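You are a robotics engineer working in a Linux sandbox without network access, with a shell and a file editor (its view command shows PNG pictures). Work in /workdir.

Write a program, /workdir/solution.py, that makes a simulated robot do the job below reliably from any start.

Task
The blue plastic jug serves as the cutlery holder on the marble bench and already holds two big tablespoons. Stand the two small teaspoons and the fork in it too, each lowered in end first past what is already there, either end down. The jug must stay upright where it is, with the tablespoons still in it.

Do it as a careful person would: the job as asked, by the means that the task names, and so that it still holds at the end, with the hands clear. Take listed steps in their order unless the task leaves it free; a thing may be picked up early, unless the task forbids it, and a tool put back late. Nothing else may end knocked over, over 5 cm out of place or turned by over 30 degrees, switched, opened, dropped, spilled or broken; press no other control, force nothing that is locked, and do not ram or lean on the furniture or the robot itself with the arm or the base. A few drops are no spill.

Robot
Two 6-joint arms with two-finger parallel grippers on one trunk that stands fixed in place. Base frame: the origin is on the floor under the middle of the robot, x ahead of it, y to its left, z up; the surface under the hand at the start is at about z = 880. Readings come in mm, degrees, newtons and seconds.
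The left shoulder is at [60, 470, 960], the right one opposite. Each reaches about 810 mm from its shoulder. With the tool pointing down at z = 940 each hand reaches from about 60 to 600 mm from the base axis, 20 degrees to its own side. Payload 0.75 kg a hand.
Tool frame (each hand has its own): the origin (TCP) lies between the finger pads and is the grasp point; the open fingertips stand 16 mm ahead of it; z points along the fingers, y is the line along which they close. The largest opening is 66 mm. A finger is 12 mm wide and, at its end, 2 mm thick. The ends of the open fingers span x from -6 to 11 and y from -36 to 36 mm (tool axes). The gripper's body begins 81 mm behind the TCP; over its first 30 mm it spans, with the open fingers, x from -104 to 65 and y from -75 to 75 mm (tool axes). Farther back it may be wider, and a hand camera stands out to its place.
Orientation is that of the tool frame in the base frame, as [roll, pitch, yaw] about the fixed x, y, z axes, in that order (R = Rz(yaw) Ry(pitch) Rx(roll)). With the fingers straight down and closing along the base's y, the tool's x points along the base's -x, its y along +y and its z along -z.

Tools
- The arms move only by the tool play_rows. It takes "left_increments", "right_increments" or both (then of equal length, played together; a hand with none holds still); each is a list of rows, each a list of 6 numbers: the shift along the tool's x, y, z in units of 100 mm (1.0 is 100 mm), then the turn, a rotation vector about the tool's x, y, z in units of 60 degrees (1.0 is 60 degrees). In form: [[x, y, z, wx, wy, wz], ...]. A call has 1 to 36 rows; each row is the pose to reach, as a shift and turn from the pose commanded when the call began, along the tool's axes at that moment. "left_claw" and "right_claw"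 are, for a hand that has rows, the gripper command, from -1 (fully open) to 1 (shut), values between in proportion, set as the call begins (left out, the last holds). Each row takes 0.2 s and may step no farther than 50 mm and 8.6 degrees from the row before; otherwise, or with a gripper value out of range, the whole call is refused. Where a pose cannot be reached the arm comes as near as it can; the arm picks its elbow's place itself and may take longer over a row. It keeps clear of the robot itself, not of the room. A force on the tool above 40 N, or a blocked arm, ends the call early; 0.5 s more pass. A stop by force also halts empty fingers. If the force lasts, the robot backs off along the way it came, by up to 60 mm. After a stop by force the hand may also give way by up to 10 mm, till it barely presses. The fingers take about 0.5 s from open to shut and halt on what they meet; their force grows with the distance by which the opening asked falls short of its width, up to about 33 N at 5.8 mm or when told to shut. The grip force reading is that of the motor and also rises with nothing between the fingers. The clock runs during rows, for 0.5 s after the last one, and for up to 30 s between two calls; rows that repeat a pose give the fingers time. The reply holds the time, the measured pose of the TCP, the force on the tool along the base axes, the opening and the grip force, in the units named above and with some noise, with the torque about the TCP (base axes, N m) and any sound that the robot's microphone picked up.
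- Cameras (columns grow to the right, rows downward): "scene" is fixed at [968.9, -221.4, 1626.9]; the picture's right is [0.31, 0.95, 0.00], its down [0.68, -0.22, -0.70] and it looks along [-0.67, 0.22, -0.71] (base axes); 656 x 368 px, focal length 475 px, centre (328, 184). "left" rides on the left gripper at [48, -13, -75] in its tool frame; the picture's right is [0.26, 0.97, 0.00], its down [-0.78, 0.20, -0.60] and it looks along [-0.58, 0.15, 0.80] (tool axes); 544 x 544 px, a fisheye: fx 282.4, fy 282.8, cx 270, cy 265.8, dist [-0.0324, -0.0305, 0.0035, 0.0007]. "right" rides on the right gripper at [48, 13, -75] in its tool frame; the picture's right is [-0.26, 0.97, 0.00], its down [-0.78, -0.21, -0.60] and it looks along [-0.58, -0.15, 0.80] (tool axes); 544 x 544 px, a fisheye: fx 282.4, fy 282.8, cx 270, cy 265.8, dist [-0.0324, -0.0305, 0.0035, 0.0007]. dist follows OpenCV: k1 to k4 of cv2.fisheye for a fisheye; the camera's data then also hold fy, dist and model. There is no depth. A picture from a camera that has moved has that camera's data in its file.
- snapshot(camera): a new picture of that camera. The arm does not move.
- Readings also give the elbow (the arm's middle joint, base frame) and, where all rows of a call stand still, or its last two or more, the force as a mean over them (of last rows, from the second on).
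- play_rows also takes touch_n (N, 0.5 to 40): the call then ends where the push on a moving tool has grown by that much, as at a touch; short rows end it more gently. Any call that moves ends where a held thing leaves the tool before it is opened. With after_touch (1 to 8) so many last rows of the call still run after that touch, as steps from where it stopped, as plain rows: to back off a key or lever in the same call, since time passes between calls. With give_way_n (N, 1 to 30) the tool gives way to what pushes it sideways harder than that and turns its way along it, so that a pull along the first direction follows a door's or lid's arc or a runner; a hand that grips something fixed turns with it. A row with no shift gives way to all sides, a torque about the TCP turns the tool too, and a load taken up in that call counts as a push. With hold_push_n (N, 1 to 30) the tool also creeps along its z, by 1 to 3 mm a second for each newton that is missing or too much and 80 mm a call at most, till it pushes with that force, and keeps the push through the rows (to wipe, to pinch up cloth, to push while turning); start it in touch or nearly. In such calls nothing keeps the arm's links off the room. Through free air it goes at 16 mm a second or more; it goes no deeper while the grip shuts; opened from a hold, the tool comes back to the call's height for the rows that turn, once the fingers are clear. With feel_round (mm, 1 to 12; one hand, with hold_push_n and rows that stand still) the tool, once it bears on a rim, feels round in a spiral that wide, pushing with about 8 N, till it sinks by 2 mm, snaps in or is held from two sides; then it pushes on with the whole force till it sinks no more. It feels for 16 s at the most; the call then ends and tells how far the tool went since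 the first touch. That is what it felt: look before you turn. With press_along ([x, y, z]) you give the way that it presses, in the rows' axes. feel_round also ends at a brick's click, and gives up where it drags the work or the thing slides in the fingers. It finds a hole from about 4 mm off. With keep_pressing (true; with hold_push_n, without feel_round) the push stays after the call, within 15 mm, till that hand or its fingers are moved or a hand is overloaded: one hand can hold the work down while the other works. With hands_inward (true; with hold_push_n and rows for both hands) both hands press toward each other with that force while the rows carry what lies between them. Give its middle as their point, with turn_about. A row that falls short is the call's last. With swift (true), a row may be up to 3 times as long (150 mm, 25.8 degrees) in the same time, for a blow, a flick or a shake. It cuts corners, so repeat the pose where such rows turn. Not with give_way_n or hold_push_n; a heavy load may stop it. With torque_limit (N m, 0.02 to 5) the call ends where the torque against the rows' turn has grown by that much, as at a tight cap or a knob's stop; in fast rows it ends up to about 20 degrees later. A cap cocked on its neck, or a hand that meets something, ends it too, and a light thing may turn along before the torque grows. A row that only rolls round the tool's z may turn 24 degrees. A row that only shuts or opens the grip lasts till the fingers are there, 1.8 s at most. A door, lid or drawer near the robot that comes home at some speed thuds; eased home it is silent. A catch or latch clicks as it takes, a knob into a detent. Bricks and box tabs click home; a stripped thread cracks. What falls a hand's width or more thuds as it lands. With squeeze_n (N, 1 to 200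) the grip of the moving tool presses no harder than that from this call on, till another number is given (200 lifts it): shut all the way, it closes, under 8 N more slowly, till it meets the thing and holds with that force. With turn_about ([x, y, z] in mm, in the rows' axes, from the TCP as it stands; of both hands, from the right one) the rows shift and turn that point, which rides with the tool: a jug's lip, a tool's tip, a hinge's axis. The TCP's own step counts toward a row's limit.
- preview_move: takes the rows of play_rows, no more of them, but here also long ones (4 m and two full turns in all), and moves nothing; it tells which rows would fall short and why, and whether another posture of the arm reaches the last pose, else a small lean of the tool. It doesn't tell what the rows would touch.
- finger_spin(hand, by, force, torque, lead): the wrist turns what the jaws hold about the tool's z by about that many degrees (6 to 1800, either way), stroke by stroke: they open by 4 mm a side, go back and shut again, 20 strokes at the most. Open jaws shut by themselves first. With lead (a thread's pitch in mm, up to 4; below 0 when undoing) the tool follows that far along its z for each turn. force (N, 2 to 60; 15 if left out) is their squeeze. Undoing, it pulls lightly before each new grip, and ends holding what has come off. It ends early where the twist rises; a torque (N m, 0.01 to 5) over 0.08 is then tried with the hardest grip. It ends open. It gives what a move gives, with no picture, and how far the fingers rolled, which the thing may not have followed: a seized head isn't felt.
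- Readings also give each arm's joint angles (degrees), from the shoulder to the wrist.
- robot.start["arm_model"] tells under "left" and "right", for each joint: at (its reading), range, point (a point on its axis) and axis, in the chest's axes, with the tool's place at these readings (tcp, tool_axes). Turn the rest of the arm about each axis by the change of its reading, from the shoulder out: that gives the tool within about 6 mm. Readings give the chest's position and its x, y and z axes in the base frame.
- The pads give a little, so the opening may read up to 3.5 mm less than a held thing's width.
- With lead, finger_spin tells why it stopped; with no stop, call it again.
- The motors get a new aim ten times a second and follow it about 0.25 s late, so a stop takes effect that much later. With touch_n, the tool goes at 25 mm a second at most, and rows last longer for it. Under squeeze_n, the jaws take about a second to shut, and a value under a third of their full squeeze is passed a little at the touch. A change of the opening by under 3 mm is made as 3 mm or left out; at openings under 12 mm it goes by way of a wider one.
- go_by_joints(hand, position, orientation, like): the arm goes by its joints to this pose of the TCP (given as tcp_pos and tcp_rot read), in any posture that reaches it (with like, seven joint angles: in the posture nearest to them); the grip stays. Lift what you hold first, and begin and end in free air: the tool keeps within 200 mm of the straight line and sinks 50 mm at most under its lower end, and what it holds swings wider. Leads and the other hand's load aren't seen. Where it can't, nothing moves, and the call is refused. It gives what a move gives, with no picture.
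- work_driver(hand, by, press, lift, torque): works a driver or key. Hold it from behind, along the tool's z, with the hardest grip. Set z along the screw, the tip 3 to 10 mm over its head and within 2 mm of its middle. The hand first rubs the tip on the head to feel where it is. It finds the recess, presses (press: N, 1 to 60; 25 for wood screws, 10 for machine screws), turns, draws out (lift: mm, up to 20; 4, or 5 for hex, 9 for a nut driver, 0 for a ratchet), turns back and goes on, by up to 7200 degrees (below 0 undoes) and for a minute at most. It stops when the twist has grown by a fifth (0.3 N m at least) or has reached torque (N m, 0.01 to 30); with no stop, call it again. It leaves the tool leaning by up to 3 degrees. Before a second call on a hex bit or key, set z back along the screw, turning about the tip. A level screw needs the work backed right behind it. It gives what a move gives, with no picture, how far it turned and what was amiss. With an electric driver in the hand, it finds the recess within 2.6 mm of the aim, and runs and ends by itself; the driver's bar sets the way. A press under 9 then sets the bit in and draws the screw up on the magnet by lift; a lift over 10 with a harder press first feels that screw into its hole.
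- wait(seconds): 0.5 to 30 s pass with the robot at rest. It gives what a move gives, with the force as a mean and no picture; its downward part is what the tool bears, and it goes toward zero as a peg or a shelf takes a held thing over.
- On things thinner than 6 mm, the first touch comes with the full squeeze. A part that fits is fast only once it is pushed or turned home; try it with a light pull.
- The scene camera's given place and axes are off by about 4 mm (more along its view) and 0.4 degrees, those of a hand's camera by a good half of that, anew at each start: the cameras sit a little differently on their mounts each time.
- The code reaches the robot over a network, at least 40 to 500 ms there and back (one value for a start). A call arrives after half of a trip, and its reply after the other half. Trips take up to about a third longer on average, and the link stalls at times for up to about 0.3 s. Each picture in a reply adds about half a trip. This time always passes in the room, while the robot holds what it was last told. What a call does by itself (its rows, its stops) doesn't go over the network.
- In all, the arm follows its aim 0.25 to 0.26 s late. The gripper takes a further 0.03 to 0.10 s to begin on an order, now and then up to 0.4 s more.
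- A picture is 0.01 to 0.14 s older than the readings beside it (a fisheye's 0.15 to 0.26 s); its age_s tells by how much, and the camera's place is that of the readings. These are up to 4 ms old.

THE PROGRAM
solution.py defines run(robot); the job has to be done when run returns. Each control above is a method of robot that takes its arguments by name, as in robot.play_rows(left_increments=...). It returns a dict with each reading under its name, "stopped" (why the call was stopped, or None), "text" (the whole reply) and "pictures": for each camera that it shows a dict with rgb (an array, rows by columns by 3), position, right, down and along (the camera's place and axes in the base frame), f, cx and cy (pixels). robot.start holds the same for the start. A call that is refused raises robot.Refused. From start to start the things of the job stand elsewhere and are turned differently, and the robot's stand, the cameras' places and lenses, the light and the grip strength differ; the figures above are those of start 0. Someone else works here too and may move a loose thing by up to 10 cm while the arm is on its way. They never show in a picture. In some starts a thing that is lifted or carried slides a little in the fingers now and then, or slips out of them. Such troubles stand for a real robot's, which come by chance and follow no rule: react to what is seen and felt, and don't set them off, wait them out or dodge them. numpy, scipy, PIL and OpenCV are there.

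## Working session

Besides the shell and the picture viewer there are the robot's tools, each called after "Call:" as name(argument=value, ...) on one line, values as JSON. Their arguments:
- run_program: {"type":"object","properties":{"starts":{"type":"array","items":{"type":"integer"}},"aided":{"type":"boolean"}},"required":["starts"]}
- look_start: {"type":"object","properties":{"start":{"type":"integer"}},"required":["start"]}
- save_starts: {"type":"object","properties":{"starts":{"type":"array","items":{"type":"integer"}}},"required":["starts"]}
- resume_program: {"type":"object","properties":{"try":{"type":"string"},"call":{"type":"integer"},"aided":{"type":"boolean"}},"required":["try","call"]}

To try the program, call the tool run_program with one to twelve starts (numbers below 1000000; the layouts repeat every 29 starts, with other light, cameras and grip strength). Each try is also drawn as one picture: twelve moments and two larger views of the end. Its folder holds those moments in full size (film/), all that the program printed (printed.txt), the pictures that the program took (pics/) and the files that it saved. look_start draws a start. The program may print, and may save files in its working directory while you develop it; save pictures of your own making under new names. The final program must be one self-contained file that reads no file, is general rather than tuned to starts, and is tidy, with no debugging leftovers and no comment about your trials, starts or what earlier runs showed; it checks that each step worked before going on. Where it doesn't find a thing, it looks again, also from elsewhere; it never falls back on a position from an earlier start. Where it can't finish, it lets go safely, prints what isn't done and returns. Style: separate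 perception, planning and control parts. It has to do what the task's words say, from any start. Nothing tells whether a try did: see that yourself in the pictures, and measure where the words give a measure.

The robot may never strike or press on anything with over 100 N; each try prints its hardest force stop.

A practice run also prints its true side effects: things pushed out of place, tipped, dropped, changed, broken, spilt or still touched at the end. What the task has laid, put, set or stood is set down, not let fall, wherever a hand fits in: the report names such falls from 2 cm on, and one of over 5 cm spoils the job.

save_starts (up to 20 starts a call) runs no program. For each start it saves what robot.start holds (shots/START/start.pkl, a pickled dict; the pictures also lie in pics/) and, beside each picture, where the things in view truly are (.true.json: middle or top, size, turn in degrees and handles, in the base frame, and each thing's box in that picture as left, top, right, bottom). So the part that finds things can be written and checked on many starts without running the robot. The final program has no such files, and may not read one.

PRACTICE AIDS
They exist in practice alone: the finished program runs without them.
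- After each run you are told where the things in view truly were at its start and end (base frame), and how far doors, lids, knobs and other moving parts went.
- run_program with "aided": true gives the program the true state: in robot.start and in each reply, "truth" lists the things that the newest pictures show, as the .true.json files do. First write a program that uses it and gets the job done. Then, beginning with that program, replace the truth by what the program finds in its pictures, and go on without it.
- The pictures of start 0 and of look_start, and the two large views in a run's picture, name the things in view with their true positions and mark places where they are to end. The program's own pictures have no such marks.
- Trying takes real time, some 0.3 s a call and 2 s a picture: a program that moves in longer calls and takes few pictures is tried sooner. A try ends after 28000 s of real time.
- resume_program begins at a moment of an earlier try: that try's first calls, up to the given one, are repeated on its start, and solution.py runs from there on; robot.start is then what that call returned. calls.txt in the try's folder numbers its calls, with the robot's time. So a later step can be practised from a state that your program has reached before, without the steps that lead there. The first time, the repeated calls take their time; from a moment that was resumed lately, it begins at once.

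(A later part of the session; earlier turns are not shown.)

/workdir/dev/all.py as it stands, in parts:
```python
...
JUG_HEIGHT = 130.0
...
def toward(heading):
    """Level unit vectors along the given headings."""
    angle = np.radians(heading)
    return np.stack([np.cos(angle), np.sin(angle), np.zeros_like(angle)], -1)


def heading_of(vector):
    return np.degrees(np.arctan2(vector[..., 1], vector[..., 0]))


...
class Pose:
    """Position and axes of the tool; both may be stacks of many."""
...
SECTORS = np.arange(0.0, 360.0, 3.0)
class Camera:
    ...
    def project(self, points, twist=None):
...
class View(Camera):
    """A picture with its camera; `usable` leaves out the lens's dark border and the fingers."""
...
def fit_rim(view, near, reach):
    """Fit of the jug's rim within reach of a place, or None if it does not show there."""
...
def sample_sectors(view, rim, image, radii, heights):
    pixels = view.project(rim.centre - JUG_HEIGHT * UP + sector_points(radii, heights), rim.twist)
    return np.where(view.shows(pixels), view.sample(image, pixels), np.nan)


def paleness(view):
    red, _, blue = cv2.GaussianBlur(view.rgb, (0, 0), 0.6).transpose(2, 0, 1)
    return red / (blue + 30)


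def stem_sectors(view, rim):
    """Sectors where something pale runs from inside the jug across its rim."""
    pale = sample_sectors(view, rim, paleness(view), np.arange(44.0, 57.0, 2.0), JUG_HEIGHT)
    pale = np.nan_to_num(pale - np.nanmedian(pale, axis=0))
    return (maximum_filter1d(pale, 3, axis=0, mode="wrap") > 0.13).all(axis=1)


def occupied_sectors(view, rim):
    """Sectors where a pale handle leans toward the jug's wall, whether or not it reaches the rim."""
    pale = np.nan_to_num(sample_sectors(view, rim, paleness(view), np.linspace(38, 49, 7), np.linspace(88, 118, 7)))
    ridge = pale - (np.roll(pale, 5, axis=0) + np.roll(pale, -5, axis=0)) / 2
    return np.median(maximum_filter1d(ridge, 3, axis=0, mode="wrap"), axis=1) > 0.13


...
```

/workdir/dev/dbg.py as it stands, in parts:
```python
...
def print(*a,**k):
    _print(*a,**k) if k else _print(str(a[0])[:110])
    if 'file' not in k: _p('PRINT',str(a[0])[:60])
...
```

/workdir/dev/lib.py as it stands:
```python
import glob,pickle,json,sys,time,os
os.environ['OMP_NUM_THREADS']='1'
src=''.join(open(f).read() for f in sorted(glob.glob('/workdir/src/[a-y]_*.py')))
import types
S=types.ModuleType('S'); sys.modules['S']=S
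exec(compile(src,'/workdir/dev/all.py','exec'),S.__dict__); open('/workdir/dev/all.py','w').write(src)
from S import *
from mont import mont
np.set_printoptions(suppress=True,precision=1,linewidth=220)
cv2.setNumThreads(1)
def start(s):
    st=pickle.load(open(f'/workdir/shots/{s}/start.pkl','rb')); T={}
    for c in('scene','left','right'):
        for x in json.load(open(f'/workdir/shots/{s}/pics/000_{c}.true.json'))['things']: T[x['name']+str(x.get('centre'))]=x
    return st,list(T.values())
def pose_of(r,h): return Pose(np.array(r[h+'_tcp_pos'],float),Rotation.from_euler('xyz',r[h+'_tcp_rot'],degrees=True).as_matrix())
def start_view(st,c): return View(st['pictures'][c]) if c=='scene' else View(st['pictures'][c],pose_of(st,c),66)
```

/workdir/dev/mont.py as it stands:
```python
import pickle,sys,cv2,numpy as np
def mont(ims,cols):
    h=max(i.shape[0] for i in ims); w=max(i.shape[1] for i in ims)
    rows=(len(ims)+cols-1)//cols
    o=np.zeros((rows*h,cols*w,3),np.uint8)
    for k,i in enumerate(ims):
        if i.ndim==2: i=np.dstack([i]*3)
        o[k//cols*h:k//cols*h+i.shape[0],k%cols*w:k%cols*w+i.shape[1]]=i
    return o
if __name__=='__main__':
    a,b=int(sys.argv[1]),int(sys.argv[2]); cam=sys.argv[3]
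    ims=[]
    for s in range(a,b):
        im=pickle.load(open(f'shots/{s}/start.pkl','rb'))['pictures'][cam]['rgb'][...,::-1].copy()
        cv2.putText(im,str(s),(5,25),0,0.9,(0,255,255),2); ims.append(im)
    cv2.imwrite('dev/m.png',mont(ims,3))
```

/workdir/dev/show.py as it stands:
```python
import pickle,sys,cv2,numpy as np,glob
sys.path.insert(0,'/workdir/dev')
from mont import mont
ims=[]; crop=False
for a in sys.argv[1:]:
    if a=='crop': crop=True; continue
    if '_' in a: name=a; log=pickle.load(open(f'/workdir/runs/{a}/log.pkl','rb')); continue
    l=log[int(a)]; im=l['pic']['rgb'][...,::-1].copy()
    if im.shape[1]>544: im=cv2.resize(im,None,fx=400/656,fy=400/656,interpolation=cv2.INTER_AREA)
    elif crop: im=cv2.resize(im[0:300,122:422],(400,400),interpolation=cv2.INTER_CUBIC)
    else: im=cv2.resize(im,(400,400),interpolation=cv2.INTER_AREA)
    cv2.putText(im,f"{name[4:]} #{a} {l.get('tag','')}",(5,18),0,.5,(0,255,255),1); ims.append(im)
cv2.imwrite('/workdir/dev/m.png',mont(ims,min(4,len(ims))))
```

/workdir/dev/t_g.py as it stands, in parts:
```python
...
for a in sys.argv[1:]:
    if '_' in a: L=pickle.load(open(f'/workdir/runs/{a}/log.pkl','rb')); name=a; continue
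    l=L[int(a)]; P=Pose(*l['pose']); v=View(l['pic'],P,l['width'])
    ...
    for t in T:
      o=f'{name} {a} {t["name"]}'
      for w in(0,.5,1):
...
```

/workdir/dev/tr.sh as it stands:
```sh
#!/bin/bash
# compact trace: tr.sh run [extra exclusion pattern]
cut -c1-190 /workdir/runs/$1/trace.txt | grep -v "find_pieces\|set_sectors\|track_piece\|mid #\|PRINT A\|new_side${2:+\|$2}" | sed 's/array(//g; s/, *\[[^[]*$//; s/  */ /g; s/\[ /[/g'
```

```bash
cd /workdir; python3 dev/sum.py 019; dev/tr.sh 019_start11 'steps\|  rim'
```

```text
8 r21 p1 dt3 z-1 e6|r27 p-1 dt-1 z0 e8|r22 p dt-7 z0 e1
    end: t939 t946 f976 T moved [6, 9] [ 390] calls 233
11 r13 p-2 dt-24 z-1 e-15|r13 p0 dt-32 z-1 e-16|r22 p dt-0 z144 e25
    end: t928 t929 f968 T moved [20, 33] [ 479] calls 320
12 r27 p1 dt1 z0 e3|r27 p0 dt1 z-1 e5|!fork is not in the fingers.|r26 p dt0 z0 e5
    end: t946 t935 f979 T moved [1, 6] [ 402] calls 261
13 r24 p2 dt-3 z-1 e-1|r27 p5 dt1 z3 e6|r26 p dt-2 z0 e2
    end: t945 t938 f979 T moved [5, 1] [ 425] calls 276
14 r27 p-1 dt2 z0 e3|r27 p-1 dt1 z0 e5|r26 p dt-0 z0 e-1
    end: t943 t941 f978 T moved [2, 0] [ 413] calls 272
15 r17 p3 dt1 z0 e7|r24 p-1 dt-2 z-1 e8|r22 p dt-1 z-1 e-9
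    end: t945 t927 f978 T moved [5, 1] [ 324] calls 228
16 r21 p1 dt2 z-1 e3|r27 p2 dt-3 z0 e2|r26 p dt1 z-1 e0
    end: t941 t944 f978 T moved [7, 3] [ 320] calls 226
17 r17 p8 dt-5 z0 e-4|r24 p6 dt-7 z0 e-2|!fork is not in the fingers.|!fork was lost from view.|!fork was lost from view.|r26 p dt-1 z0 e0
    end: t944 t945 f979 T moved [8, 5] [ 452] calls 260
18 r13 p2 dt-2 z-1 e4|r17 p0 dt-4 z0 e4|r22 p dt-4 z-1 e-2
    end: t945 t944 f976 T moved [3, 1] [ 385] calls 276
19 r21 p6 dt-1 z0 e-7|r27 p3 dt-3 z0 e-2|!teaspoon does not show in the jug.|r17 p dt5 z158 e17
    end: t945 t940 f980 T moved [2, 0] [ 953] calls 614
[20] fit_rim #1 ([456.6, 86. , 1007.9]), [1.6, 1.5, -2.1])
[20] in jug tablespoon r30 side266 z964 [884.0, 1045.0] tilt117
[20] in jug tablespoon r41 side245 z971 [880.0, 1061.0] tilt95
[23] plan_move left c18.1 from68 lean15 spin180 roll0 t(410,280,-75)0.00 
[48] touch_down err [0.9 0.7 -0.2] from [-0.4 0.5 13.8]
[51] grip left 0.0 -> 7.4 F29.8 at [309.8 168.8 897.9] [-2.3, -0.1, 8.8] q[45. 8. 113. 14. 51. -54.] 
[53] held #5 w 7.4 model [309.6 170.2 927.8] true-model [0.4 0.8 0.2] dyaw-1 dtilt-2 [924.0, 931.0] jug [457.0, 80.0]
[78] touch_down err [0.5 0.7 0.7] from [-0. 0.5 14.2]
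[81] grip left 22.0 -> 22.4 F0.1 at [410.6 283.9 899. ] [1.9, -0.4, 1.2] q[33. 20. 95. -11. 76. 142.] 
[86] plan_move left c14.2 from19 lean48.0 spin0.0 roll0.0 
[117] touch_down err [-0.4 -1.6 -5.4] from [-0.9 -1. 12.2]
[119] grip left 0.0 -> 9.9 F30.3 at [403.7 323.7 901.6] [-0.7, 0.7, 4.7] q[-1. 10. 126. 65. 57. -120.] 
[121] held #9 w 9.9 model [413.7 278. 940.5] true-model [-1.7 -1. -4.5] dyaw-0 dtilt-4 [933.0, 940.0] jug []
[131] fit_rim #10 ([453.9, 85.4, 1005. ]), [-2.7, -0.7, -5. ])
[135] held #11 w 9.9 model [456.4 70.6 1096.8] true-model [1.6 -2.6 0.2] dyaw-2 dtilt1 [1033.0, 1160.0] jug [457.0, 80.0]
[135] find_pivot #12 -2 
[163] touch_down err [-1.5 0.2 -14.9] from [-2.7 1.5 20.2]
[163] held #17 w 9.6 model [467.8 62. 926.1] true-model [-4.8 15. 7.9] dyaw-0 dtilt-24 [883.0, 985.0] jug []
[165] grip left 22.0 -> 21.8 F0.0 at [471.1 65.6 975. ] [0.0, -0.4, 0.5] q[38. 30. 67. 23. 62. 140.] 
[165] placed [6.5 -11.3 4. ] side 300.0 swing [-11.1 -11.5 0. ] c13.5
[173] fit_rim #18 ([456.6, 91.2, 1007.5]), [-0. , 5.2, -2.5])
[173] in jug teaspoon r7 side352 z928 [883.0, 973.0] tilt42
[173] in jug tablespoon r36 side194 z968 [880.0, 1055.0] tilt73
[173] in jug tablespoon r26 side227 z963 [877.0, 1048.0] tilt108
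[176] plan_move left c13.8 from68 lean0 spin180 roll0 t(470,370,60)0.00 
[201] touch_down err [-0.8 0.1 3.1] from [-0.9 0.8 12.8]
[203] grip left 0.0 -> 6.7 F30.0 at [521.6 313.2 896.3] [-10.6, 2.0, 4.6] q[18. 30. 78. 1. 72. -23.] 
[205] held #22 w 6.7 model [522.4 316. 922.3] true-model [0.6 -2. -0.3] dyaw-2 dtilt-1 [918.0, 926.0] jug [458.0, 84.0]
[225] touch_down err [-0.5 -1.1 0.1] from [-1.3 -0.9 12.5]
[228] grip left 22.0 -> 21.8 F0.0 at [469. 367.5 896.4] [-0.2, -1.6, -0.5] q[14. 18. 97. 0. 64. -106.] 
[235] plan_move left c10.4 from19 lean48.0 spin0.0 roll0.0 
[266] touch_down err [0.7 -0.4 -6.6] from [0.4 -0.4 13.6]
[268] grip left 0.0 -> 9.9 F29.8 at [444.9 323.6 898.7] [1.0, -0.9, 6.7] q[42. 24. 103. -50. 75. 125.] 
[270] held #26 w 9.9 model [466.5 365.8 936.5] true-model [2.5 -0.8 0.5] dyaw-0 dtilt0 [932.0, 941.0] jug []
[286] fit_rim #27 ([456.3, 90.7, 1000.9]), [-0.3, -0.5, -9.1])
[289] held #28 w 9.9 model [473.7 98.8 1091.2] true-model [-2.7 -5.8 -0.2] dyaw-1 dtilt4 [1027.0, 1154.0] jug []
[289] find_pivot #29 0 
[319] touch_down err [4. 0.8 -16. ] from [3.1 1.5 26.4]
[319] held #34 w 9.9 model [488.5 83.7 923.8] true-model [-17.5 -0.7 6.2] dyaw-53 dtilt-32 [883.0, 976.0] jug []
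[321] grip left 22.0 -> 21.8 F0.1 at [486.8 85.9 973.5] [-4.8, 5.3, -3.2] q[45. 27. 72. -12. 55. -151.] 
[321] placed [12.8 -2.3 4. ] side 350.0 swing [-11.1 -11.6 0. ] c10.4
[329] fit_rim #35 ([455.2, 89.5, 1005.3]), [-1.4, -1.7, -4.7])
[329] in jug teaspoon r11 side0 z930 [883.0, 976.0] tilt44
[329] in jug teaspoon r9 side27 z933 [884.0, 982.0] tilt48
[329] in jug tablespoon r35 side195 z967 [881.0, 1053.0] tilt70
[329] in jug tablespoon r25 side225 z962 [877.0, 1047.0] tilt109
[342] plan_move right c9.7 from100 lean0 spin180 roll0 f(410,-200,-60)0.00 
[362] touch_down err [-0.9 -1.1 7.4] from [-1.4 -0.9 15.2]
[364] grip right 0.0 -> 6.4 F30.0 at [524.1 -224.5 897. ] [9.3, 4.9, 0.8] q[28. 40. 61. 0. 82. 116.] 
[366] held #39 w 6.4 model [528. -222.1 925.5] true-model [-0. 3.1 -1.5] dyaw-3 dtilt1 [919.0, 929.0] jug [459.0, 84.0]
[392] touch_down err [-0.6 -0.2 0.8] from [-0.5 0.3 14.5]
[394] grip right 22.0 -> 21.8 F0.1 at [410.5 -199.4 896.9] [3.3, 0.8, 6.5] q[38. 22. 92. 0. 66. -82.] 
[399] plan_move left c5.1 from68 lean48.0 spin0.0 roll0.0 
[433] touch_down err [-0. 1.6 -1.8] from [-1. 2.4 14. ]
[435] grip left 0.0 -> 7.7 F29.3 at [400.3 -164.3 894.4] [-2.5, 4.9, 4.2] q[62. 56. 43. 1. 36. 0.] 
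[437] held #43 w 7.7 model [418.5 -191.6 907. ] true-model [-4.5 -5.4 6. ] dyaw-1 dtilt-3 [908.0, 917.0] jug []
[443] fit_rim #44 ([456.8, 92.2, 1003.1]), [1.6, 2.7, -6.9])
[447] held #45 w 7.7 model [455.1 142.3 1119.4] true-model [-3.1 -6.3 2.6] dyaw-2 dtilt-0 [1028.0, 1217.0] jug []
[460] touch_down err [0.1 2.6 24.7] from [0.7 0.8 26.2]
[462] grip left 22.0 -> 21.8 F0.0 at [462.6 116.2 1034.2] [-1.0, 1.3, -3.7] q[54. 31. 57. -37. 87. -88.] 
[462] placed [11. 19.1 4. ] side 60.0 swing [-11.1 -11.5 0. ] c5.0
[470] fit_rim #50 ([455.4, 89.8, 1005.1]), [0.2, 0.2, -4.9])
[470] in jug teaspoon r5 side349 z928 [882.0, 975.0] tilt44
[470] in jug teaspoon r2 side63 z929 [881.0, 977.0] tilt46
[470] in jug fork r22 side304 z968 [884.0, 1052.0] tilt122
[470] in jug tablespoon r35 side195 z967 [881.0, 1053.0] tilt70
[470] in jug tablespoon r25 side225 z962 [877.0, 1047.0] tilt109
[470] placed [11. 19.1 4. ] side 277.5 swing [-11.1 -11.5 0. ] c5.0
[479] calls 320
```

```bash
cd /workdir; dev/tr.sh 019_start11 | sed -n '/\[131\]/,/\[165\]/p;/\[286\]/,/\[321\]/p;/\[443\]/,/\[462\]/p' | cut -c1-260; grep -A1 "touch_down err" runs/019_start11/trace.txt | grep steps | sed -n '4p;8p;12p'; grep set_sectors runs/019_start11/trace.txt | head -2; python3 dev/show.py 019_start11 1 11 16 17 18 34 49 50
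```

```text
[131] fit_rim #10 ([453.9, 85.4, 1005. ]), [-2.7, -0.7, -5. ])
[135] held #11 w 9.9 model [456.4 70.6 1096.8] true-model [1.6 -2.6 0.2] dyaw-2 dtilt1 [1033.0, 1160.0] jug [457.0, 80.0]
[135] find_pivot #12 -2 
[137] rim #13 [453.5 84.9 1005.1] [0.1 -0.1 0. ] 12/20
[139] rim #14 [454.9 87.7 1006.2] [1.1 -0.4 0. ] 28/37
[141] rim #15 [456.7 86.4 1006.4] [0.5 -1.3 -0.1] 31/48
[143] rim #16 [457.1 86.5 1006.9] [0.6 -1.6 0.1] 30/51
[163] touch_down err [-1.5 0.2 -14.9] from [-2.7 1.5 20.2]
[163] steps 3.0 1.4 1.9 3.5 0.3 1.5 2.9 1.1 2.2 0.6 0.5 4.8 1.8 0.8 2.5 0.6 2.7 1.4 1.6 | F 8 6 8 7 6 8 8 8 7 10 11 12 9 7 9 7 9 8 8 8
[163] held #17 w 9.6 model [467.8 62. 926.1] true-model [-4.8 15. 7.9] dyaw-0 dtilt-24 [883.0, 985.0] jug []
[165] grip left 22.0 -> 21.8 F0.0 at [471.1 65.6 975. ] [0.0, -0.4, 0.5] q[38. 30. 67. 23. 62. 140.] 
[286] fit_rim #27 ([456.3, 90.7, 1000.9]), [-0.3, -0.5, -9.1])
[289] held #28 w 9.9 model [473.7 98.8 1091.2] true-model [-2.7 -5.8 -0.2] dyaw-1 dtilt4 [1027.0, 1154.0] jug []
[289] find_pivot #29 0 
[289] rim #30 [455.5 89.4 1002.2] [0.4 -0.2 0. ] 10/21
[292] rim #31 [457. 87.1 1004. ] [-0.5 -0.6 0. ] 30/46
[294] rim #32 [455.7 87.2 1005.2] [-0.8 0. -0.1] 25/48
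[296] rim #33 [456.3 86.6 1005.8] [-1.3 -0.3 -0.2] 28/51
[319] touch_down err [4. 0.8 -16. ] from [3.1 1.5 26.4]
[319] steps 3.6 2.3 0.8 3.1 0.8 2.8 1.3 1.0 3.4 3.0 0.4 2.8 0.6 1.7 2.3 1.7 2.1 1.0 0.9 1.7 3.0 2.1 | F 8 8 7 7 7 8 6 8 8 7 6 7 7 8 6 7 8 8 6 8 8 8 8
[319] held #34 w 9.9 model [488.5 83.7 923.8] true-model [-17.5 -0.7 6.2] dyaw-53 dtilt-32 [883.0, 976.0] jug []
[321] grip left 22.0 -> 21.8 F0.1 at [486.8 85.9 973.5] [-4.8, 5.3, -3.2] q[45. 27. 72. -12. 55. -151.] 
[443] fit_rim #44 ([456.8, 92.2, 1003.1]), [1.6, 2.7, -6.9])
[447] held #45 w 7.7 model [455.1 142.3 1119.4] true-model [-3.1 -6.3 2.6] dyaw-2 dtilt-0 [1028.0, 1217.0] jug []
[447] rim #46 [460.5 89.9 1004.3] [1. 1. -0.] 5/18
[449] rim #47 [461. 89.5 1004.3] [0.9 1. -0. ] 3/17
[451] rim #48 [455.6 91.4 1007.9] [0.4 1.7 -0. ] 2/15
[453] rim #49 [455.6 88.4 1006.6] [-0.1 2.1 -0.1] 16/37
[460] touch_down err [0.1 2.6 24.7] from [0.7 0.8 26.2]
[460] steps 1.4 0.1 -0.0 0.1 -0.1 -0.0 | F 7 8 8 10 10 11 -3
[462] grip left 22.0 -> 21.8 F0.0 at [462.6 116.2 1034.2] [-1.0, 1.3, -3.7] q[54. 31. 57. -37. 87. -88.] 
[  163]   steps 3.0 1.4 1.9 3.5 0.3 1.5 2.9 1.1 2.2 0.6 0.5 4.8 1.8 0.8 2.5 0.6 2.7 1.4 1.6 | F 8 6 8 7 6 8 8 8 7 10 11 12 9 7 9 7 9 8 8 8
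[  319]   steps 3.6 2.3 0.8 3.1 0.8 2.8 1.3 1.0 3.4 3.0 0.4 2.8 0.6 1.7 2.3 1.7 2.1 1.0 0.9 1.7 3.0 2.1 | F 8 8 7 7 7 8 6 8 8 7 6 7 7 8 6 7 8 8 6 8 8 8 8
[  460]   steps 1.4 0.1 -0.0 0.1 -0.1 -0.0 | F 7 8 8 10 10 11 -3
[   20] set_sectors stems [177, 183, 189, 195, 201, 207, 213, 219, 225, 231, 237, 252, 258, 264, 270] handle [240. 243.] 
[  165] set_sectors stems [177, 183, 189, 195, 201, 207, 213, 219, 225, 231, 237, 252, 258, 264, 270] handle [240. 243.] 
```

View /workdir/dev/m.png

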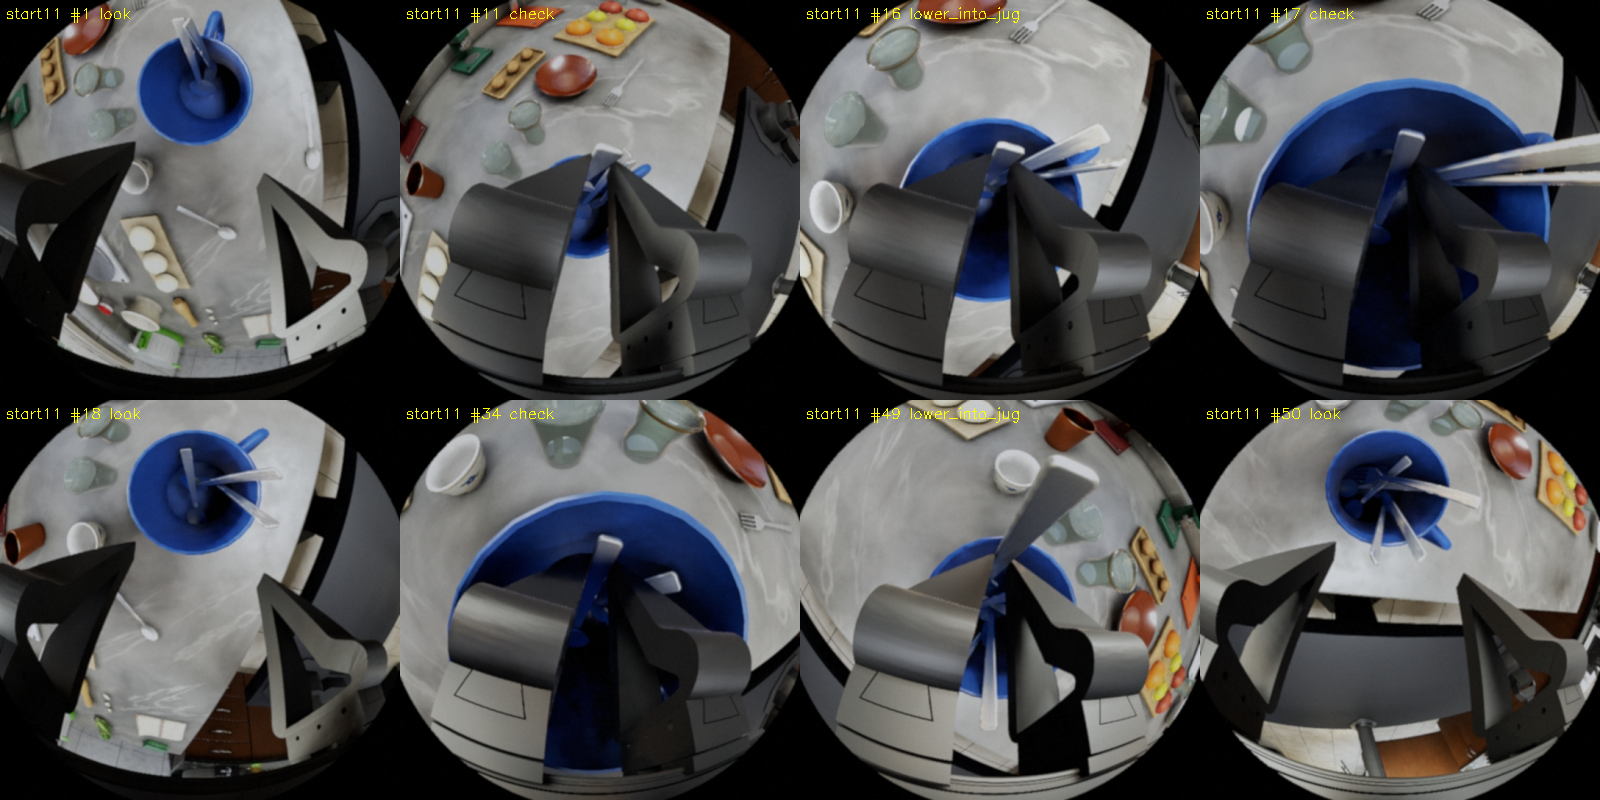

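```bash
cd /workdir/dev; cat > t_stem1.py <<'EOF'
from lib import *
ims=[]
for a in sys.argv[1:]:
    if '_' in a: L=pickle.load(open(f'/workdir/runs/{a}/log.pkl','rb')); name=a; continue
    l=L[int(a)]; P=Pose(*l['pose']); v=View(l['pic'],P,l['width'])
    J=np.array([x['top'] for x in l['truth'] if x['name']=='jug'][0])+[0,0,126]
    rim=fit_rim(v,J,120); c=v.project(rim.centre,rim.twist).astype(int); o=np.clip(c-110,0,544-220)
    im=cv2.resize(l['pic']['rgb'][o[1]:o[1]+220,o[0]:o[0]+220,::-1],None,fx=3,fy=3,interpolation=cv2.INTER_CUBIC)
    st=stem_sectors(v,rim); oc=occupied_sectors(v,rim)
    for r,m,col in((58,np.ones(120,bool),(0,255,0)),(64,st,(0,0,255)),(70,oc,(0,255,255))):
        for x in v.project(rim.centre+r*toward(SECTORS[m]),rim.twist): cv2.circle(im,tuple(((x-o+.5)*3).astype(int)),2,col,-1)
    print(name,a,rim.state,J,SECTORS[st],SECTORS[oc]); cv2.putText(im,f'{name} {a}',(5,18),0,.6,(0,255,255),1); ims.append(im)
cv2.imwrite('m.png',mont(ims,min(3,len(ims))))
EOF
python3 t_stem1.py 019_start11 1 18; cd ..; dev/tr.sh 019_start19 'steps\|  rim' | sed -n '1,200p' | grep -n "new_side\|in jug\|fit_rim\|Setback\|placed" | head -40
```

```text
019_start11 1 [ 456.6   86.  1007.8    0.    -0.2   -0.1   -0. ] [ 457.   80. 1010.] [177. 180. 183. 186. 189. 192. 195. 198. 201. 204. 207. 210. 213. 216. 219. 222. 225. 228. 231. 234. 237. 249. 252. 255. 258. 261. 264. 267. 270.] [255. 258. 261. 264. 267. 270. 273.]
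019_start11 18 [ 456.6   91.2 1007.6   -0.    -0.1   -0.    -0. ] [ 458.   84. 1010.] [174. 177. 180. 183. 186. 204. 207. 210. 213. 216. 219. 222.] [177. 180. 183. 186. 189. 192. 207. 210. 213. 216. 219. 222. 225. 288. 291. 294. 297. 300. 303. 306.]
1:[18] fit_rim #1 ([460.3, 121.2, 1009.7]), [-1.7, -6.8, -0.3])
2:[18] in jug tablespoon r30 side266 z964 [884.0, 1045.0] tilt117
3:[18] in jug tablespoon r41 side247 z971 [880.0, 1061.0] tilt95
14:[129] fit_rim #10 ([458. , 123.6, 1013.2]), [-2.3, 2.4, 3.2])
20:[167] placed [10.5 18.2 4. ] side 60.0 swing [-10.5 -12.1 0. ] c3.0
21:[175] fit_rim #18 ([460.1, 124.8, 1010.5]), [-0.2, 3.6, 0.5])
22:[175] in jug teaspoon r34 side66 z945 [883.0, 1007.0] tilt77
23:[175] in jug tablespoon r41 side247 z971 [880.0, 1061.0] tilt95
24:[175] in jug tablespoon r30 side266 z964 [884.0, 1045.0] tilt117
35:[288] fit_rim #27 ([463.7, 121.9, 1011.3]), [3.6, -3. , 1.3])
41:[321] placed [26.6 -4.7 4. ] side 350.0 swing [0. 0. 0.] c3.1
42:[328] fit_rim #35 ([460.3, 124.7, 1011. ]), [0.2, -0.1, 1. ])
43:[328] in jug teaspoon r34 side66 z945 [883.0, 1007.0] tilt77
44:[328] in jug teaspoon r29 side299 z940 [879.0, 1002.0] tilt94
45:[328] in jug tablespoon r41 side247 z971 [880.0, 1061.0] tilt94
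46:[328] in jug tablespoon r28 side264 z964 [881.0, 1047.0] tilt116
47:[328] PRINT Setback: the teaspoon does not show in the jug.
48:[348] fit_rim #37 ([460. , 123.4, 1007.9]), [-2. , -4.6, -2.1])
49:[348] in jug teaspoon r34 side66 z945 [883.0, 1007.0] tilt77
50:[348] in jug teaspoon r29 side299 z940 [879.0, 1002.0] tilt94
51:[348] in jug tablespoon r28 side264 z964 [881.0, 1047.0] tilt116
52:[348] in jug tablespoon r41 side247 z971 [880.0, 1061.0] tilt94
105:[912] fit_rim #90 ([458.6, 124.2, 1013.3]), [-1.4, 0.9, 3.3])
109:[936] placed [0. 17. 4.] side 90.0 swing [-10.5 -12.1 0. ] c7.0
110:[944] fit_rim #96 ([460. , 125.2, 1010.5]), [-0. , 1.8, 0.5])
111:[944] in jug teaspoon r36 side58 z945 [883.0, 1007.0] tilt77
112:[944] in jug teaspoon r29 side299 z940 [879.0, 1002.0] tilt93
113:[944] in jug fork r47 side102 z980 [884.0, 1076.0] tilt85
114:[944] in jug tablespoon r41 side247 z970 [880.0, 1061.0] tilt94
115:[944] in jug tablespoon r28 side264 z964 [881.0, 1047.0] tilt116
```

View /workdir/dev/m.png

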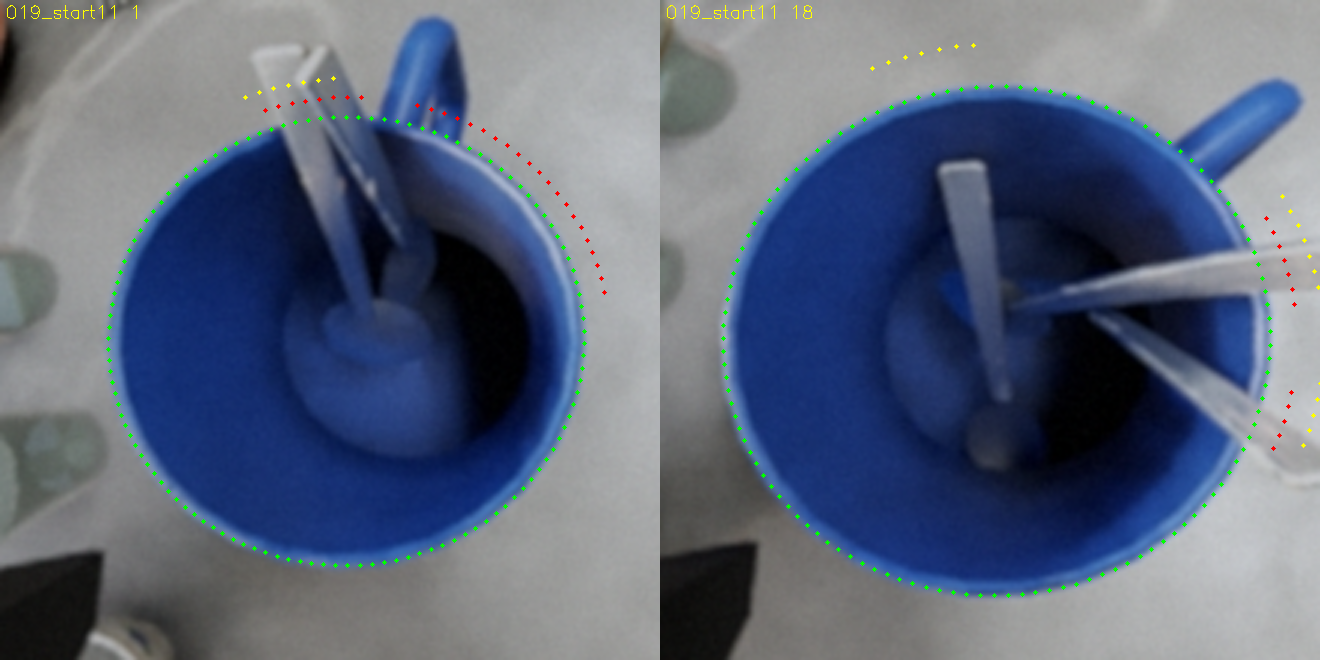

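```bash
cd /workdir/dev; python3 t_stem1.py 019_start19 18 35 37; cat > t_stem2.py <<'EOF'
from lib import *
import re
from scipy.ndimage import white_tophat
def new(view,rim,size=13,th=.12):
    pale = sample_sectors(view, rim, paleness(view), np.arange(44.0, 57.0, 2.0), JUG_HEIGHT)
    pale = white_tophat(np.nan_to_num(pale), (size, 1), mode="wrap")
    return (maximum_filter1d(pale, 3, axis=0, mode="wrap") > th).all(axis=1)
def runs(m):
    if not m.any(): return '-'
    a=SECTORS[m&~np.roll(m,1)]; b=SECTORS[m&~np.roll(m,-1)]
    if b[0]<a[0]: b=np.roll(b,-1)
    return ' '.join(f'{x:.0f}-{y:.0f}' for x,y in zip(a,b))
for f in sorted(glob.glob('/workdir/runs/01[7-9]*/log.pkl'))+sorted(glob.glob('/workdir/runs/02*/log.pkl')):
    L=pickle.load(open(f,'rb')); l=L[1]; P=Pose(*l['pose']); v=View(l['pic'],P,l['width'])
    J=[x['top'] for x in l['truth'] or [] if x['name']=='jug']
    if not J: continue
    J=np.array(J[0])+[0,0,126]; rim=fit_rim(v,J,120)
    print(f[14:-8],[round(heading_of(np.array(t['centre'])-J)%360) for t in l['truth'] if t['name']=='tablespoon'],'old',runs(stem_sectors(v,rim)),'| new',runs(new(v,rim)),'| 17',runs(new(v,rim,17)),'| occ',runs(occupied_sectors(v,rim)))
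EOF
python3 t_stem2.py
```

```text
019_start19 18 [ 460.1  124.8 1010.4   -0.    -0.    -0.     0. ] [ 456.  125. 1010.] [165. 168. 171. 174. 177. 180. 183. 246. 249. 252. 255. 258. 261. 264. 267.] [ 57.  60.  63.  66.  69.  72. 246. 249. 252. 255. 258. 261. 264. 267. 270. 273.]
019_start19 35 [ 460.3  124.7 1011.     0.     0.     0.    -0. ] [ 456.  125. 1010.] [162. 165. 168. 171. 174. 177. 180. 183. 186. 246. 249. 252. 255. 258. 261. 264. 267.] [ 57.  60.  63.  66.  69.  72. 246. 249. 252. 255. 258. 261. 264. 267. 270. 273. 276.]
019_start19 37 [ 460.   123.4 1007.9   -0.     0.1    0.     0. ] [ 456.  125. 1010.] [246. 249. 252. 255. 258. 261. 264. 267.] [ 57.  60.  63.  66.  69.  72. 246. 249. 252. 255. 258. 261. 264. 267. 270. 273. 276. 279.]
017_start0 [296, 276] old 267-291 | new 267-291 | 17 267-291 | occ 270-270 279-297
017_start2 [104, 124] old 105-129 | new 102-129 | 17 102-129 | occ 102-108 114-132
017_start5 [329, 348] old 339-345 | new 327-351 | 17 327-351 | occ 336-354
017_start9 [187, 206] old 183-210 | new 183-207 | 17 183-207 | occ 183-189 195-213
018_start0 [296, 276] old 267-291 | new 267-291 | 17 267-291 | occ 261-273 279-297
018_start1 [227, 247] old 231-252 | new 225-252 | 17 225-252 | occ 237-255
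018_start10 [190, 210] old 162-210 | new 186-189 195-210 | 17 186-210 | occ 177-186 198-213
018_start3 [8, 28] old 9-21 | new 0-24 | 17 0-24 | occ 12-27
018_start4 [272, 253] old 255-270 | new 246-270 | 17 246-270 | occ 240-276
018_start6 [6, 26] old 12-30 | new 12-30 | 17 6-30 | occ 15-33
018_start7 [307, 287] old 174-177 285-309 | new 285-309 | 17 285-309 | occ 279-285 297-312
018_start8 [76, 96] old 69-72 78-90 | new 69-93 | 17 69-93 | occ 78-93
019_start11 [266, 245] old 177-237 249-270 | new 246-267 | 17 246-267 | occ 255-273
019_start12 [306, 326] old 300-324 | new 300-324 | 17 300-324 | occ 309-327
019_start13 [280, 260] old 258-279 | new 255-279 | 17 255-279 | occ 255-261 267-285
019_start14 [186, 204] old 180-204 | new 180-204 | 17 180-204 | occ 186-204
019_start15 [339, 321] old 324-339 | new 324-339 | 17 324-339 | occ 312-318 324-342
019_start16 [8, 27] old 3-27 | new 3-27 | 17 3-27 | occ 15-33
019_start17 [213, 189] old 165-240 | new 192-192 198-213 | 17 189-192 198-213 | occ 183-198 207-222
019_start18 [89, 107] old 81-84 93-105 126-174 | new 84-105 | 17 84-105 | occ 81-108
019_start19 [266, 247] old 249-267 | new 246-270 | 17 246-270 | occ 258-273
019_start8 [76, 96] old 69-72 78-90 | new 69-93 | 17 69-93 | occ 78-96
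```

View /workdir/dev/m.png

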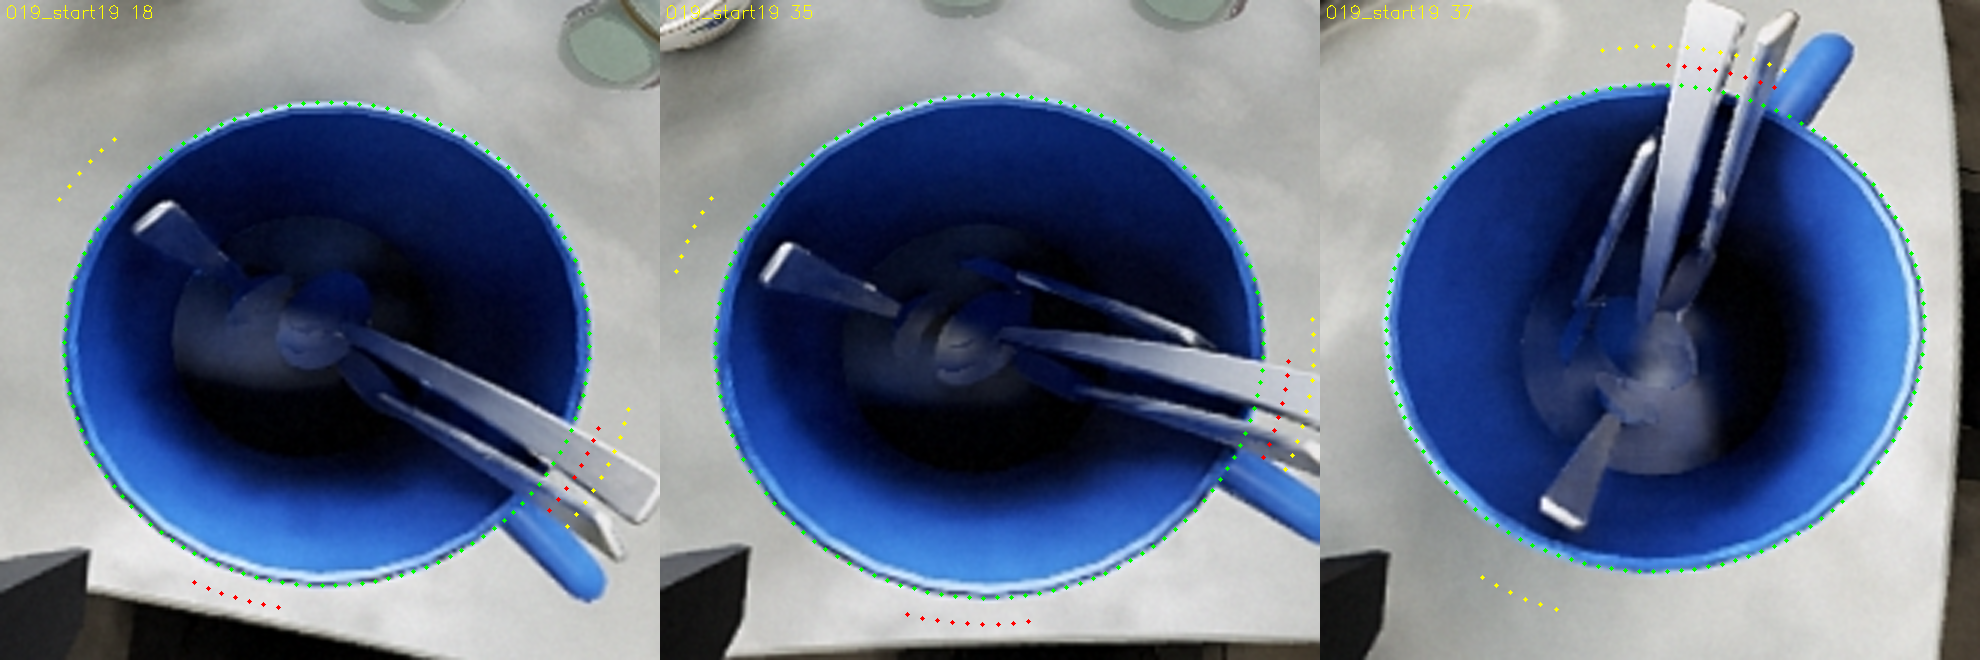

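```bash
cd /workdir; for s in 12 17; do grep -n "" runs/019_start$s/trace.txt | grep -v "in jug\|set_sect\|  rim" | awk '/plan_move/{c++} {print c":"$0}' | sed -n '/plan_move.*from\(68\|100\|118\|67\)/,$p' | tail -42 | cut -c1-200 | sed 's/  */ /g' | awk 'NR<=32'; echo; done
```

```text
3:69:[ 216] track_piece #33 0.87 [ 416.8 -233.8 880.3 105.8 -0.7 0.4 -0. ] 
3:70:[ 218] fit_piece mid #34 0.86 [ 413.3 -231.4 880.4 104.7 0.3 2.2 -0.9] 
3:71:[ 231] touch_down err [ 0.3 -0.3 3.8] from [-1. -0.7 14.2]
3:72:[ 231] steps 2.3 1.2 1.6 2.9 0.5 1.9 0.1 -0.0 -0.1 | F 6 7 6 6 6 6 11 14 20 15
3:73:[ 233] grip right 0.0 -> 6.3 F32.6 at [ 409. -224.9 895.9] [-0.3, 1.8, 12.6] q[ 36. 18. 98. -2. 62. -69.] 
3:74:[ 235] held #35 w 6.3 model [ 417. -230.5 928. ] true-model [-1. -0.5 -1. ] dyaw-1 dtilt-2 [923.0, 932.0] jug [414.0, 99.0]
3:75:[ 251] touch_down err [ 1.7 0.2 -0.1] from [ 0.7 -1. 13.2]
3:76:[ 251] steps 2.0 1.7 3.8 1.7 1.1 1.2 1.0 0.8 0.1 -0.1 | F 6 6 6 2 2 5 6 6 10 14 9
3:77:[ 253] grip right 22.0 -> 22.1 F0.0 at [ 437.3 -163.1 896.2] [6.2, 6.2, 4.3] q[ 39. 30. 78. -0. 72. -81.] 
3:78:[ 259] find_pieces #36 f(446,-169,120)0.82 f(353,-255,93)0.22 f(500,-265,-60)0.22 t(276,28,93)0.18 (2.3s)
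4:79:[ 259] plan_move left c6.4 from118 lean48.0 spin180.0 roll0.0 
4:80:[ 276] track_piece #37 0.57 [ 438.6 -155.4 874. 115.7 4.8 1.1 -0. ] 
4:81:[ 278] fit_piece mid #38 0.28 [ 433.3 -158.7 873.8 114.8 3.8 2.9 -1.3] 
4:82:[ 290] touch_down err [ 1. -0.4 4.5] from [-0. -0.6 14.4]
4:83:[ 290] steps 3.8 2.3 1.7 1.7 0.1 0.1 0.1 0.1 | F 5 6 5 5 6 7 8 7 6
4:84:[ 292] grip left 0.0 -> 21.4 F33.3 at [ 425. -133.8 893.4] [0.9, 0.7, 6.5] q[ 58. 48. 62. 14. 17. -18.] 
4:85:[ 294] held #39 w 21.4 model [ 434.9 -158. 900.3] true-model [ 4.1 -12. 3.7] dyaw3 dtilt-3 [899.0, 908.0] jug []
4:86:[ 294] PRINT Setback: the fork is not in the fingers.
4:87:[ 296] grip left 22.0 -> 22.4 F0.0 at [ 420.8 -135.4 918.2] [2.0, -3.7, -5.6] q[ 58. 47. 58. 12. 24. -15.] 
4:88:[ 303] find_pieces #40 f(436,-173,120)0.53 t(366,-78,-42)0.41 t(504,-163,27)0.34 f(348,-262,87)0.34 (4.8s)
4:89:[ 313] fit_rim #41 (array([ 412.7, 103.4, 1004.5]), array([-0.5, 8.2, -5.5]), array([-0., 0., 0.])) 
4:94:[ 321] find_pieces #42 f(442,-164,117)0.76 t(508,-157,24)0.35 t(278,-218,87)0.29 f(278,-301,-90)0.28 (2.3s)
5:95:[ 321] plan_move left c4.2 from118 lean43.0 spin180.0 roll0.0 
5:96:[ 334] track_piece #43 0.58 [ 440.9 -171.5 878. 116.3 -1.3 -0.5 0. ] 
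5:97:[ 337] fit_piece mid #44 0.54 [ 442.1 -171.8 877.7 116.4 -1.2 -0.9 0.2] 
5:98:[ 347] touch_down err [-0.2 0.3 3.4] from [-0.2 1.5 6.9]
5:99:[ 347] steps 4.6 -0.0 -0.5 -0.3 -0.4 0.1 | F -0 -2 -1 0 -0 1 -1
5:100:[ 350] grip left 0.0 -> 5.6 F32.8 at [ 430.6 -149.1 896.4] [7.8, -12.4, 0.3] q[58. 60. 32. 5. 46. -8.] 
5:101:[ 352] held #45 w 5.6 model [ 440.8 -171.2 917.2] true-model [-3.8 0.2 2.8] dyaw3 dtilt-1 [916.0, 925.0] jug [414.0, 99.0]
5:102:[ 363] fit_rim #46 (array([ 406.9, 97.9, 1005.1]), array([-5.9, -5.5, -4.9]), array([0.4, 0.7, 0. ])) 
5:103:[ 366] held #47 w 5.3 model [ 366. 87.7 1119. ] true-model [-2. -2.7 2. ] dyaw3 dtilt-1 [1025.0, 1217.0] jug [414.0, 99.0]
5:108:[ 388] touch_down err [-0. -0. 5.4] from [ 1. -0. 22.2]

3:67:[ 265] steps 2.1 1.0 0.2 0.4 0.1 2.7 -0.0 -0.0 -0.0 | F 8 8 9 11 14 17 16 25 31 19
3:68:[ 267] grip right 0.0 -> 21.3 F33.3 at [ 276.4 -309.9 892.9] [-3.7, -3.6, 17.4] q[ 68. -11. 155. -76. 47. 133.] 
3:69:[ 269] held #32 w 21.3 model [ 298.5 -315.6 912.9] true-model [12.5 23.6 9.1] dyaw6 dtilt1 [917.0, 926.0] jug [332.0, 40.0]
3:70:[ 269] PRINT Setback: the fork is not in the fingers.
3:71:[ 271] grip right 22.0 -> 22.4 F0.0 at [ 272.9 -313.6 929.7] [-2.3, -0.7, -9.2] q[ 68. -20. 151. -63. 52. 114.] 
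3:72:[ 276] find_pieces #33 f(315,-294,-180)0.75 t(428,570,51)0.31 f(254,45,-12)0.26 t(635,290,0)0.21 (4.4s)
3:73:[ 285] fit_rim #34 (array([ 333.1, 33.3, 1006.7]), array([-0.2, -4.9, -3.3]), array([-0., 0., 0.])) 
3:78:[ 294] find_pieces #35 f(300,-285,177)0.63 f(236,-250,87)0.20 t(230,-356,-96)0.19 t(521,-311,81)0.17 (2.4s)
4:79:[ 294] plan_move right c4.8 from118 lean48.0 spin180.0 roll0.0 
4:80:[ 303] track_piece #36 0.48 [ 298.2 -329.5 875.7 175.7 -3. -0.8 0. ] 
4:81:[ 306] fit_piece mid #37 0.24 [ 277. -323.1 871.1 182.3 -3.6 8.2 2.6] 
4:82:[ 306] PRINT Setback: the fork was lost from view.
4:83:[ 311] find_pieces #38 f(315,-294,-180)0.75 t(428,570,51)0.32 t(635,290,0)0.22 t(214,53,168)0.22 (4.7s)
4:84:[ 320] fit_rim #39 (array([ 333.1, 33.1, 1006.6]), array([-0.1, -5.1, -3.4]), array([-0. , 0.1, 0. ])) 
4:89:[ 328] find_pieces #40 f(298,-287,177)0.71 f(508,-399,81)0.31 f(236,-255,84)0.25 f(228,-388,-90)0.25 (2.6s)
5:90:[ 328] plan_move right c5.5 from118 lean43.0 spin180.0 roll0.0 
5:91:[ 338] track_piece #41 0.49 [ 298.7 -326.4 875.3 175.5 -2.7 -1.5 0. ] 
5:92:[ 340] fit_piece mid #42 0.21 [ 278.1 -321.7 866.7 176.5 -0.2 6.9 -2.2] 
5:93:[ 340] PRINT Setback: the fork was lost from view.
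5:94:[ 345] find_pieces #43 f(315,-294,-180)0.77 t(428,570,51)0.32 f(252,45,-12)0.25 f(664,381,93)0.22 (4.6s)
5:95:[ 354] fit_rim #44 (array([ 332.8, 33. , 1006.6]), array([-0.5, -5.2, -3.4]), array([0. , 0.1, 0. ])) 
5:100:[ 362] find_pieces #45 f(298,-288,177)0.70 f(229,-388,-93)0.22 f(235,-265,84)0.20 t(507,-398,81)0.18 (2.4s)
6:101:[ 362] plan_move right c5.7 from68 lean43.0 spin0.0 roll0.0 
6:102:[ 376] track_piece #46 0.87 [ 316.2 -280.2 877.7 177.4 -0. -7.3 -0. ] 
6:103:[ 378] fit_piece mid #47 0.41 [ 314.9 -288.6 887.7 179.3 -1.7 -4.5 2.9] 
6:104:[ 392] touch_down err [-0.7 -0.1 4. ] from [-0.6 -0.5 14.3]
6:105:[ 392] steps 2.2 1.8 1.7 2.5 1.3 0.7 -0.0 0.1 -0.0 | F 5 6 6 6 6 6 9 13 17 10
6:106:[ 394] grip right 0.0 -> 7.5 F33.4 at [ 344.5 -288.1 906.8] [-0.4, -0.1, 9.5] q[ 21. 30. 89. 20. 104. -159.] 
6:107:[ 396] held #48 w 7.5 model [ 314.2 -285.8 933.3] true-model [ -1.2 -4.2 -10.3] dyaw4 dtilt-4 [918.0, 928.0] jug [332.0, 40.0]
6:108:[ 410] fit_rim #49 (array([ 326.2, 34.6, 1005. ]), array([-6.5, 1.7, -5. ]), array([-0.9, -0.8, 0. ])) 
6:109:[ 414] held #50 w 7.5 model [ 321.8 49.3 1122.1] true-model [-4.8 6.7 -4.1] dyaw2 dtilt0 [1022.0, 1214.0] jug [332.0, 40.0]
6:114:[ 438] touch_down err [1.1 2.5 0.4] from [ 0. 0.9 26.4]
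```

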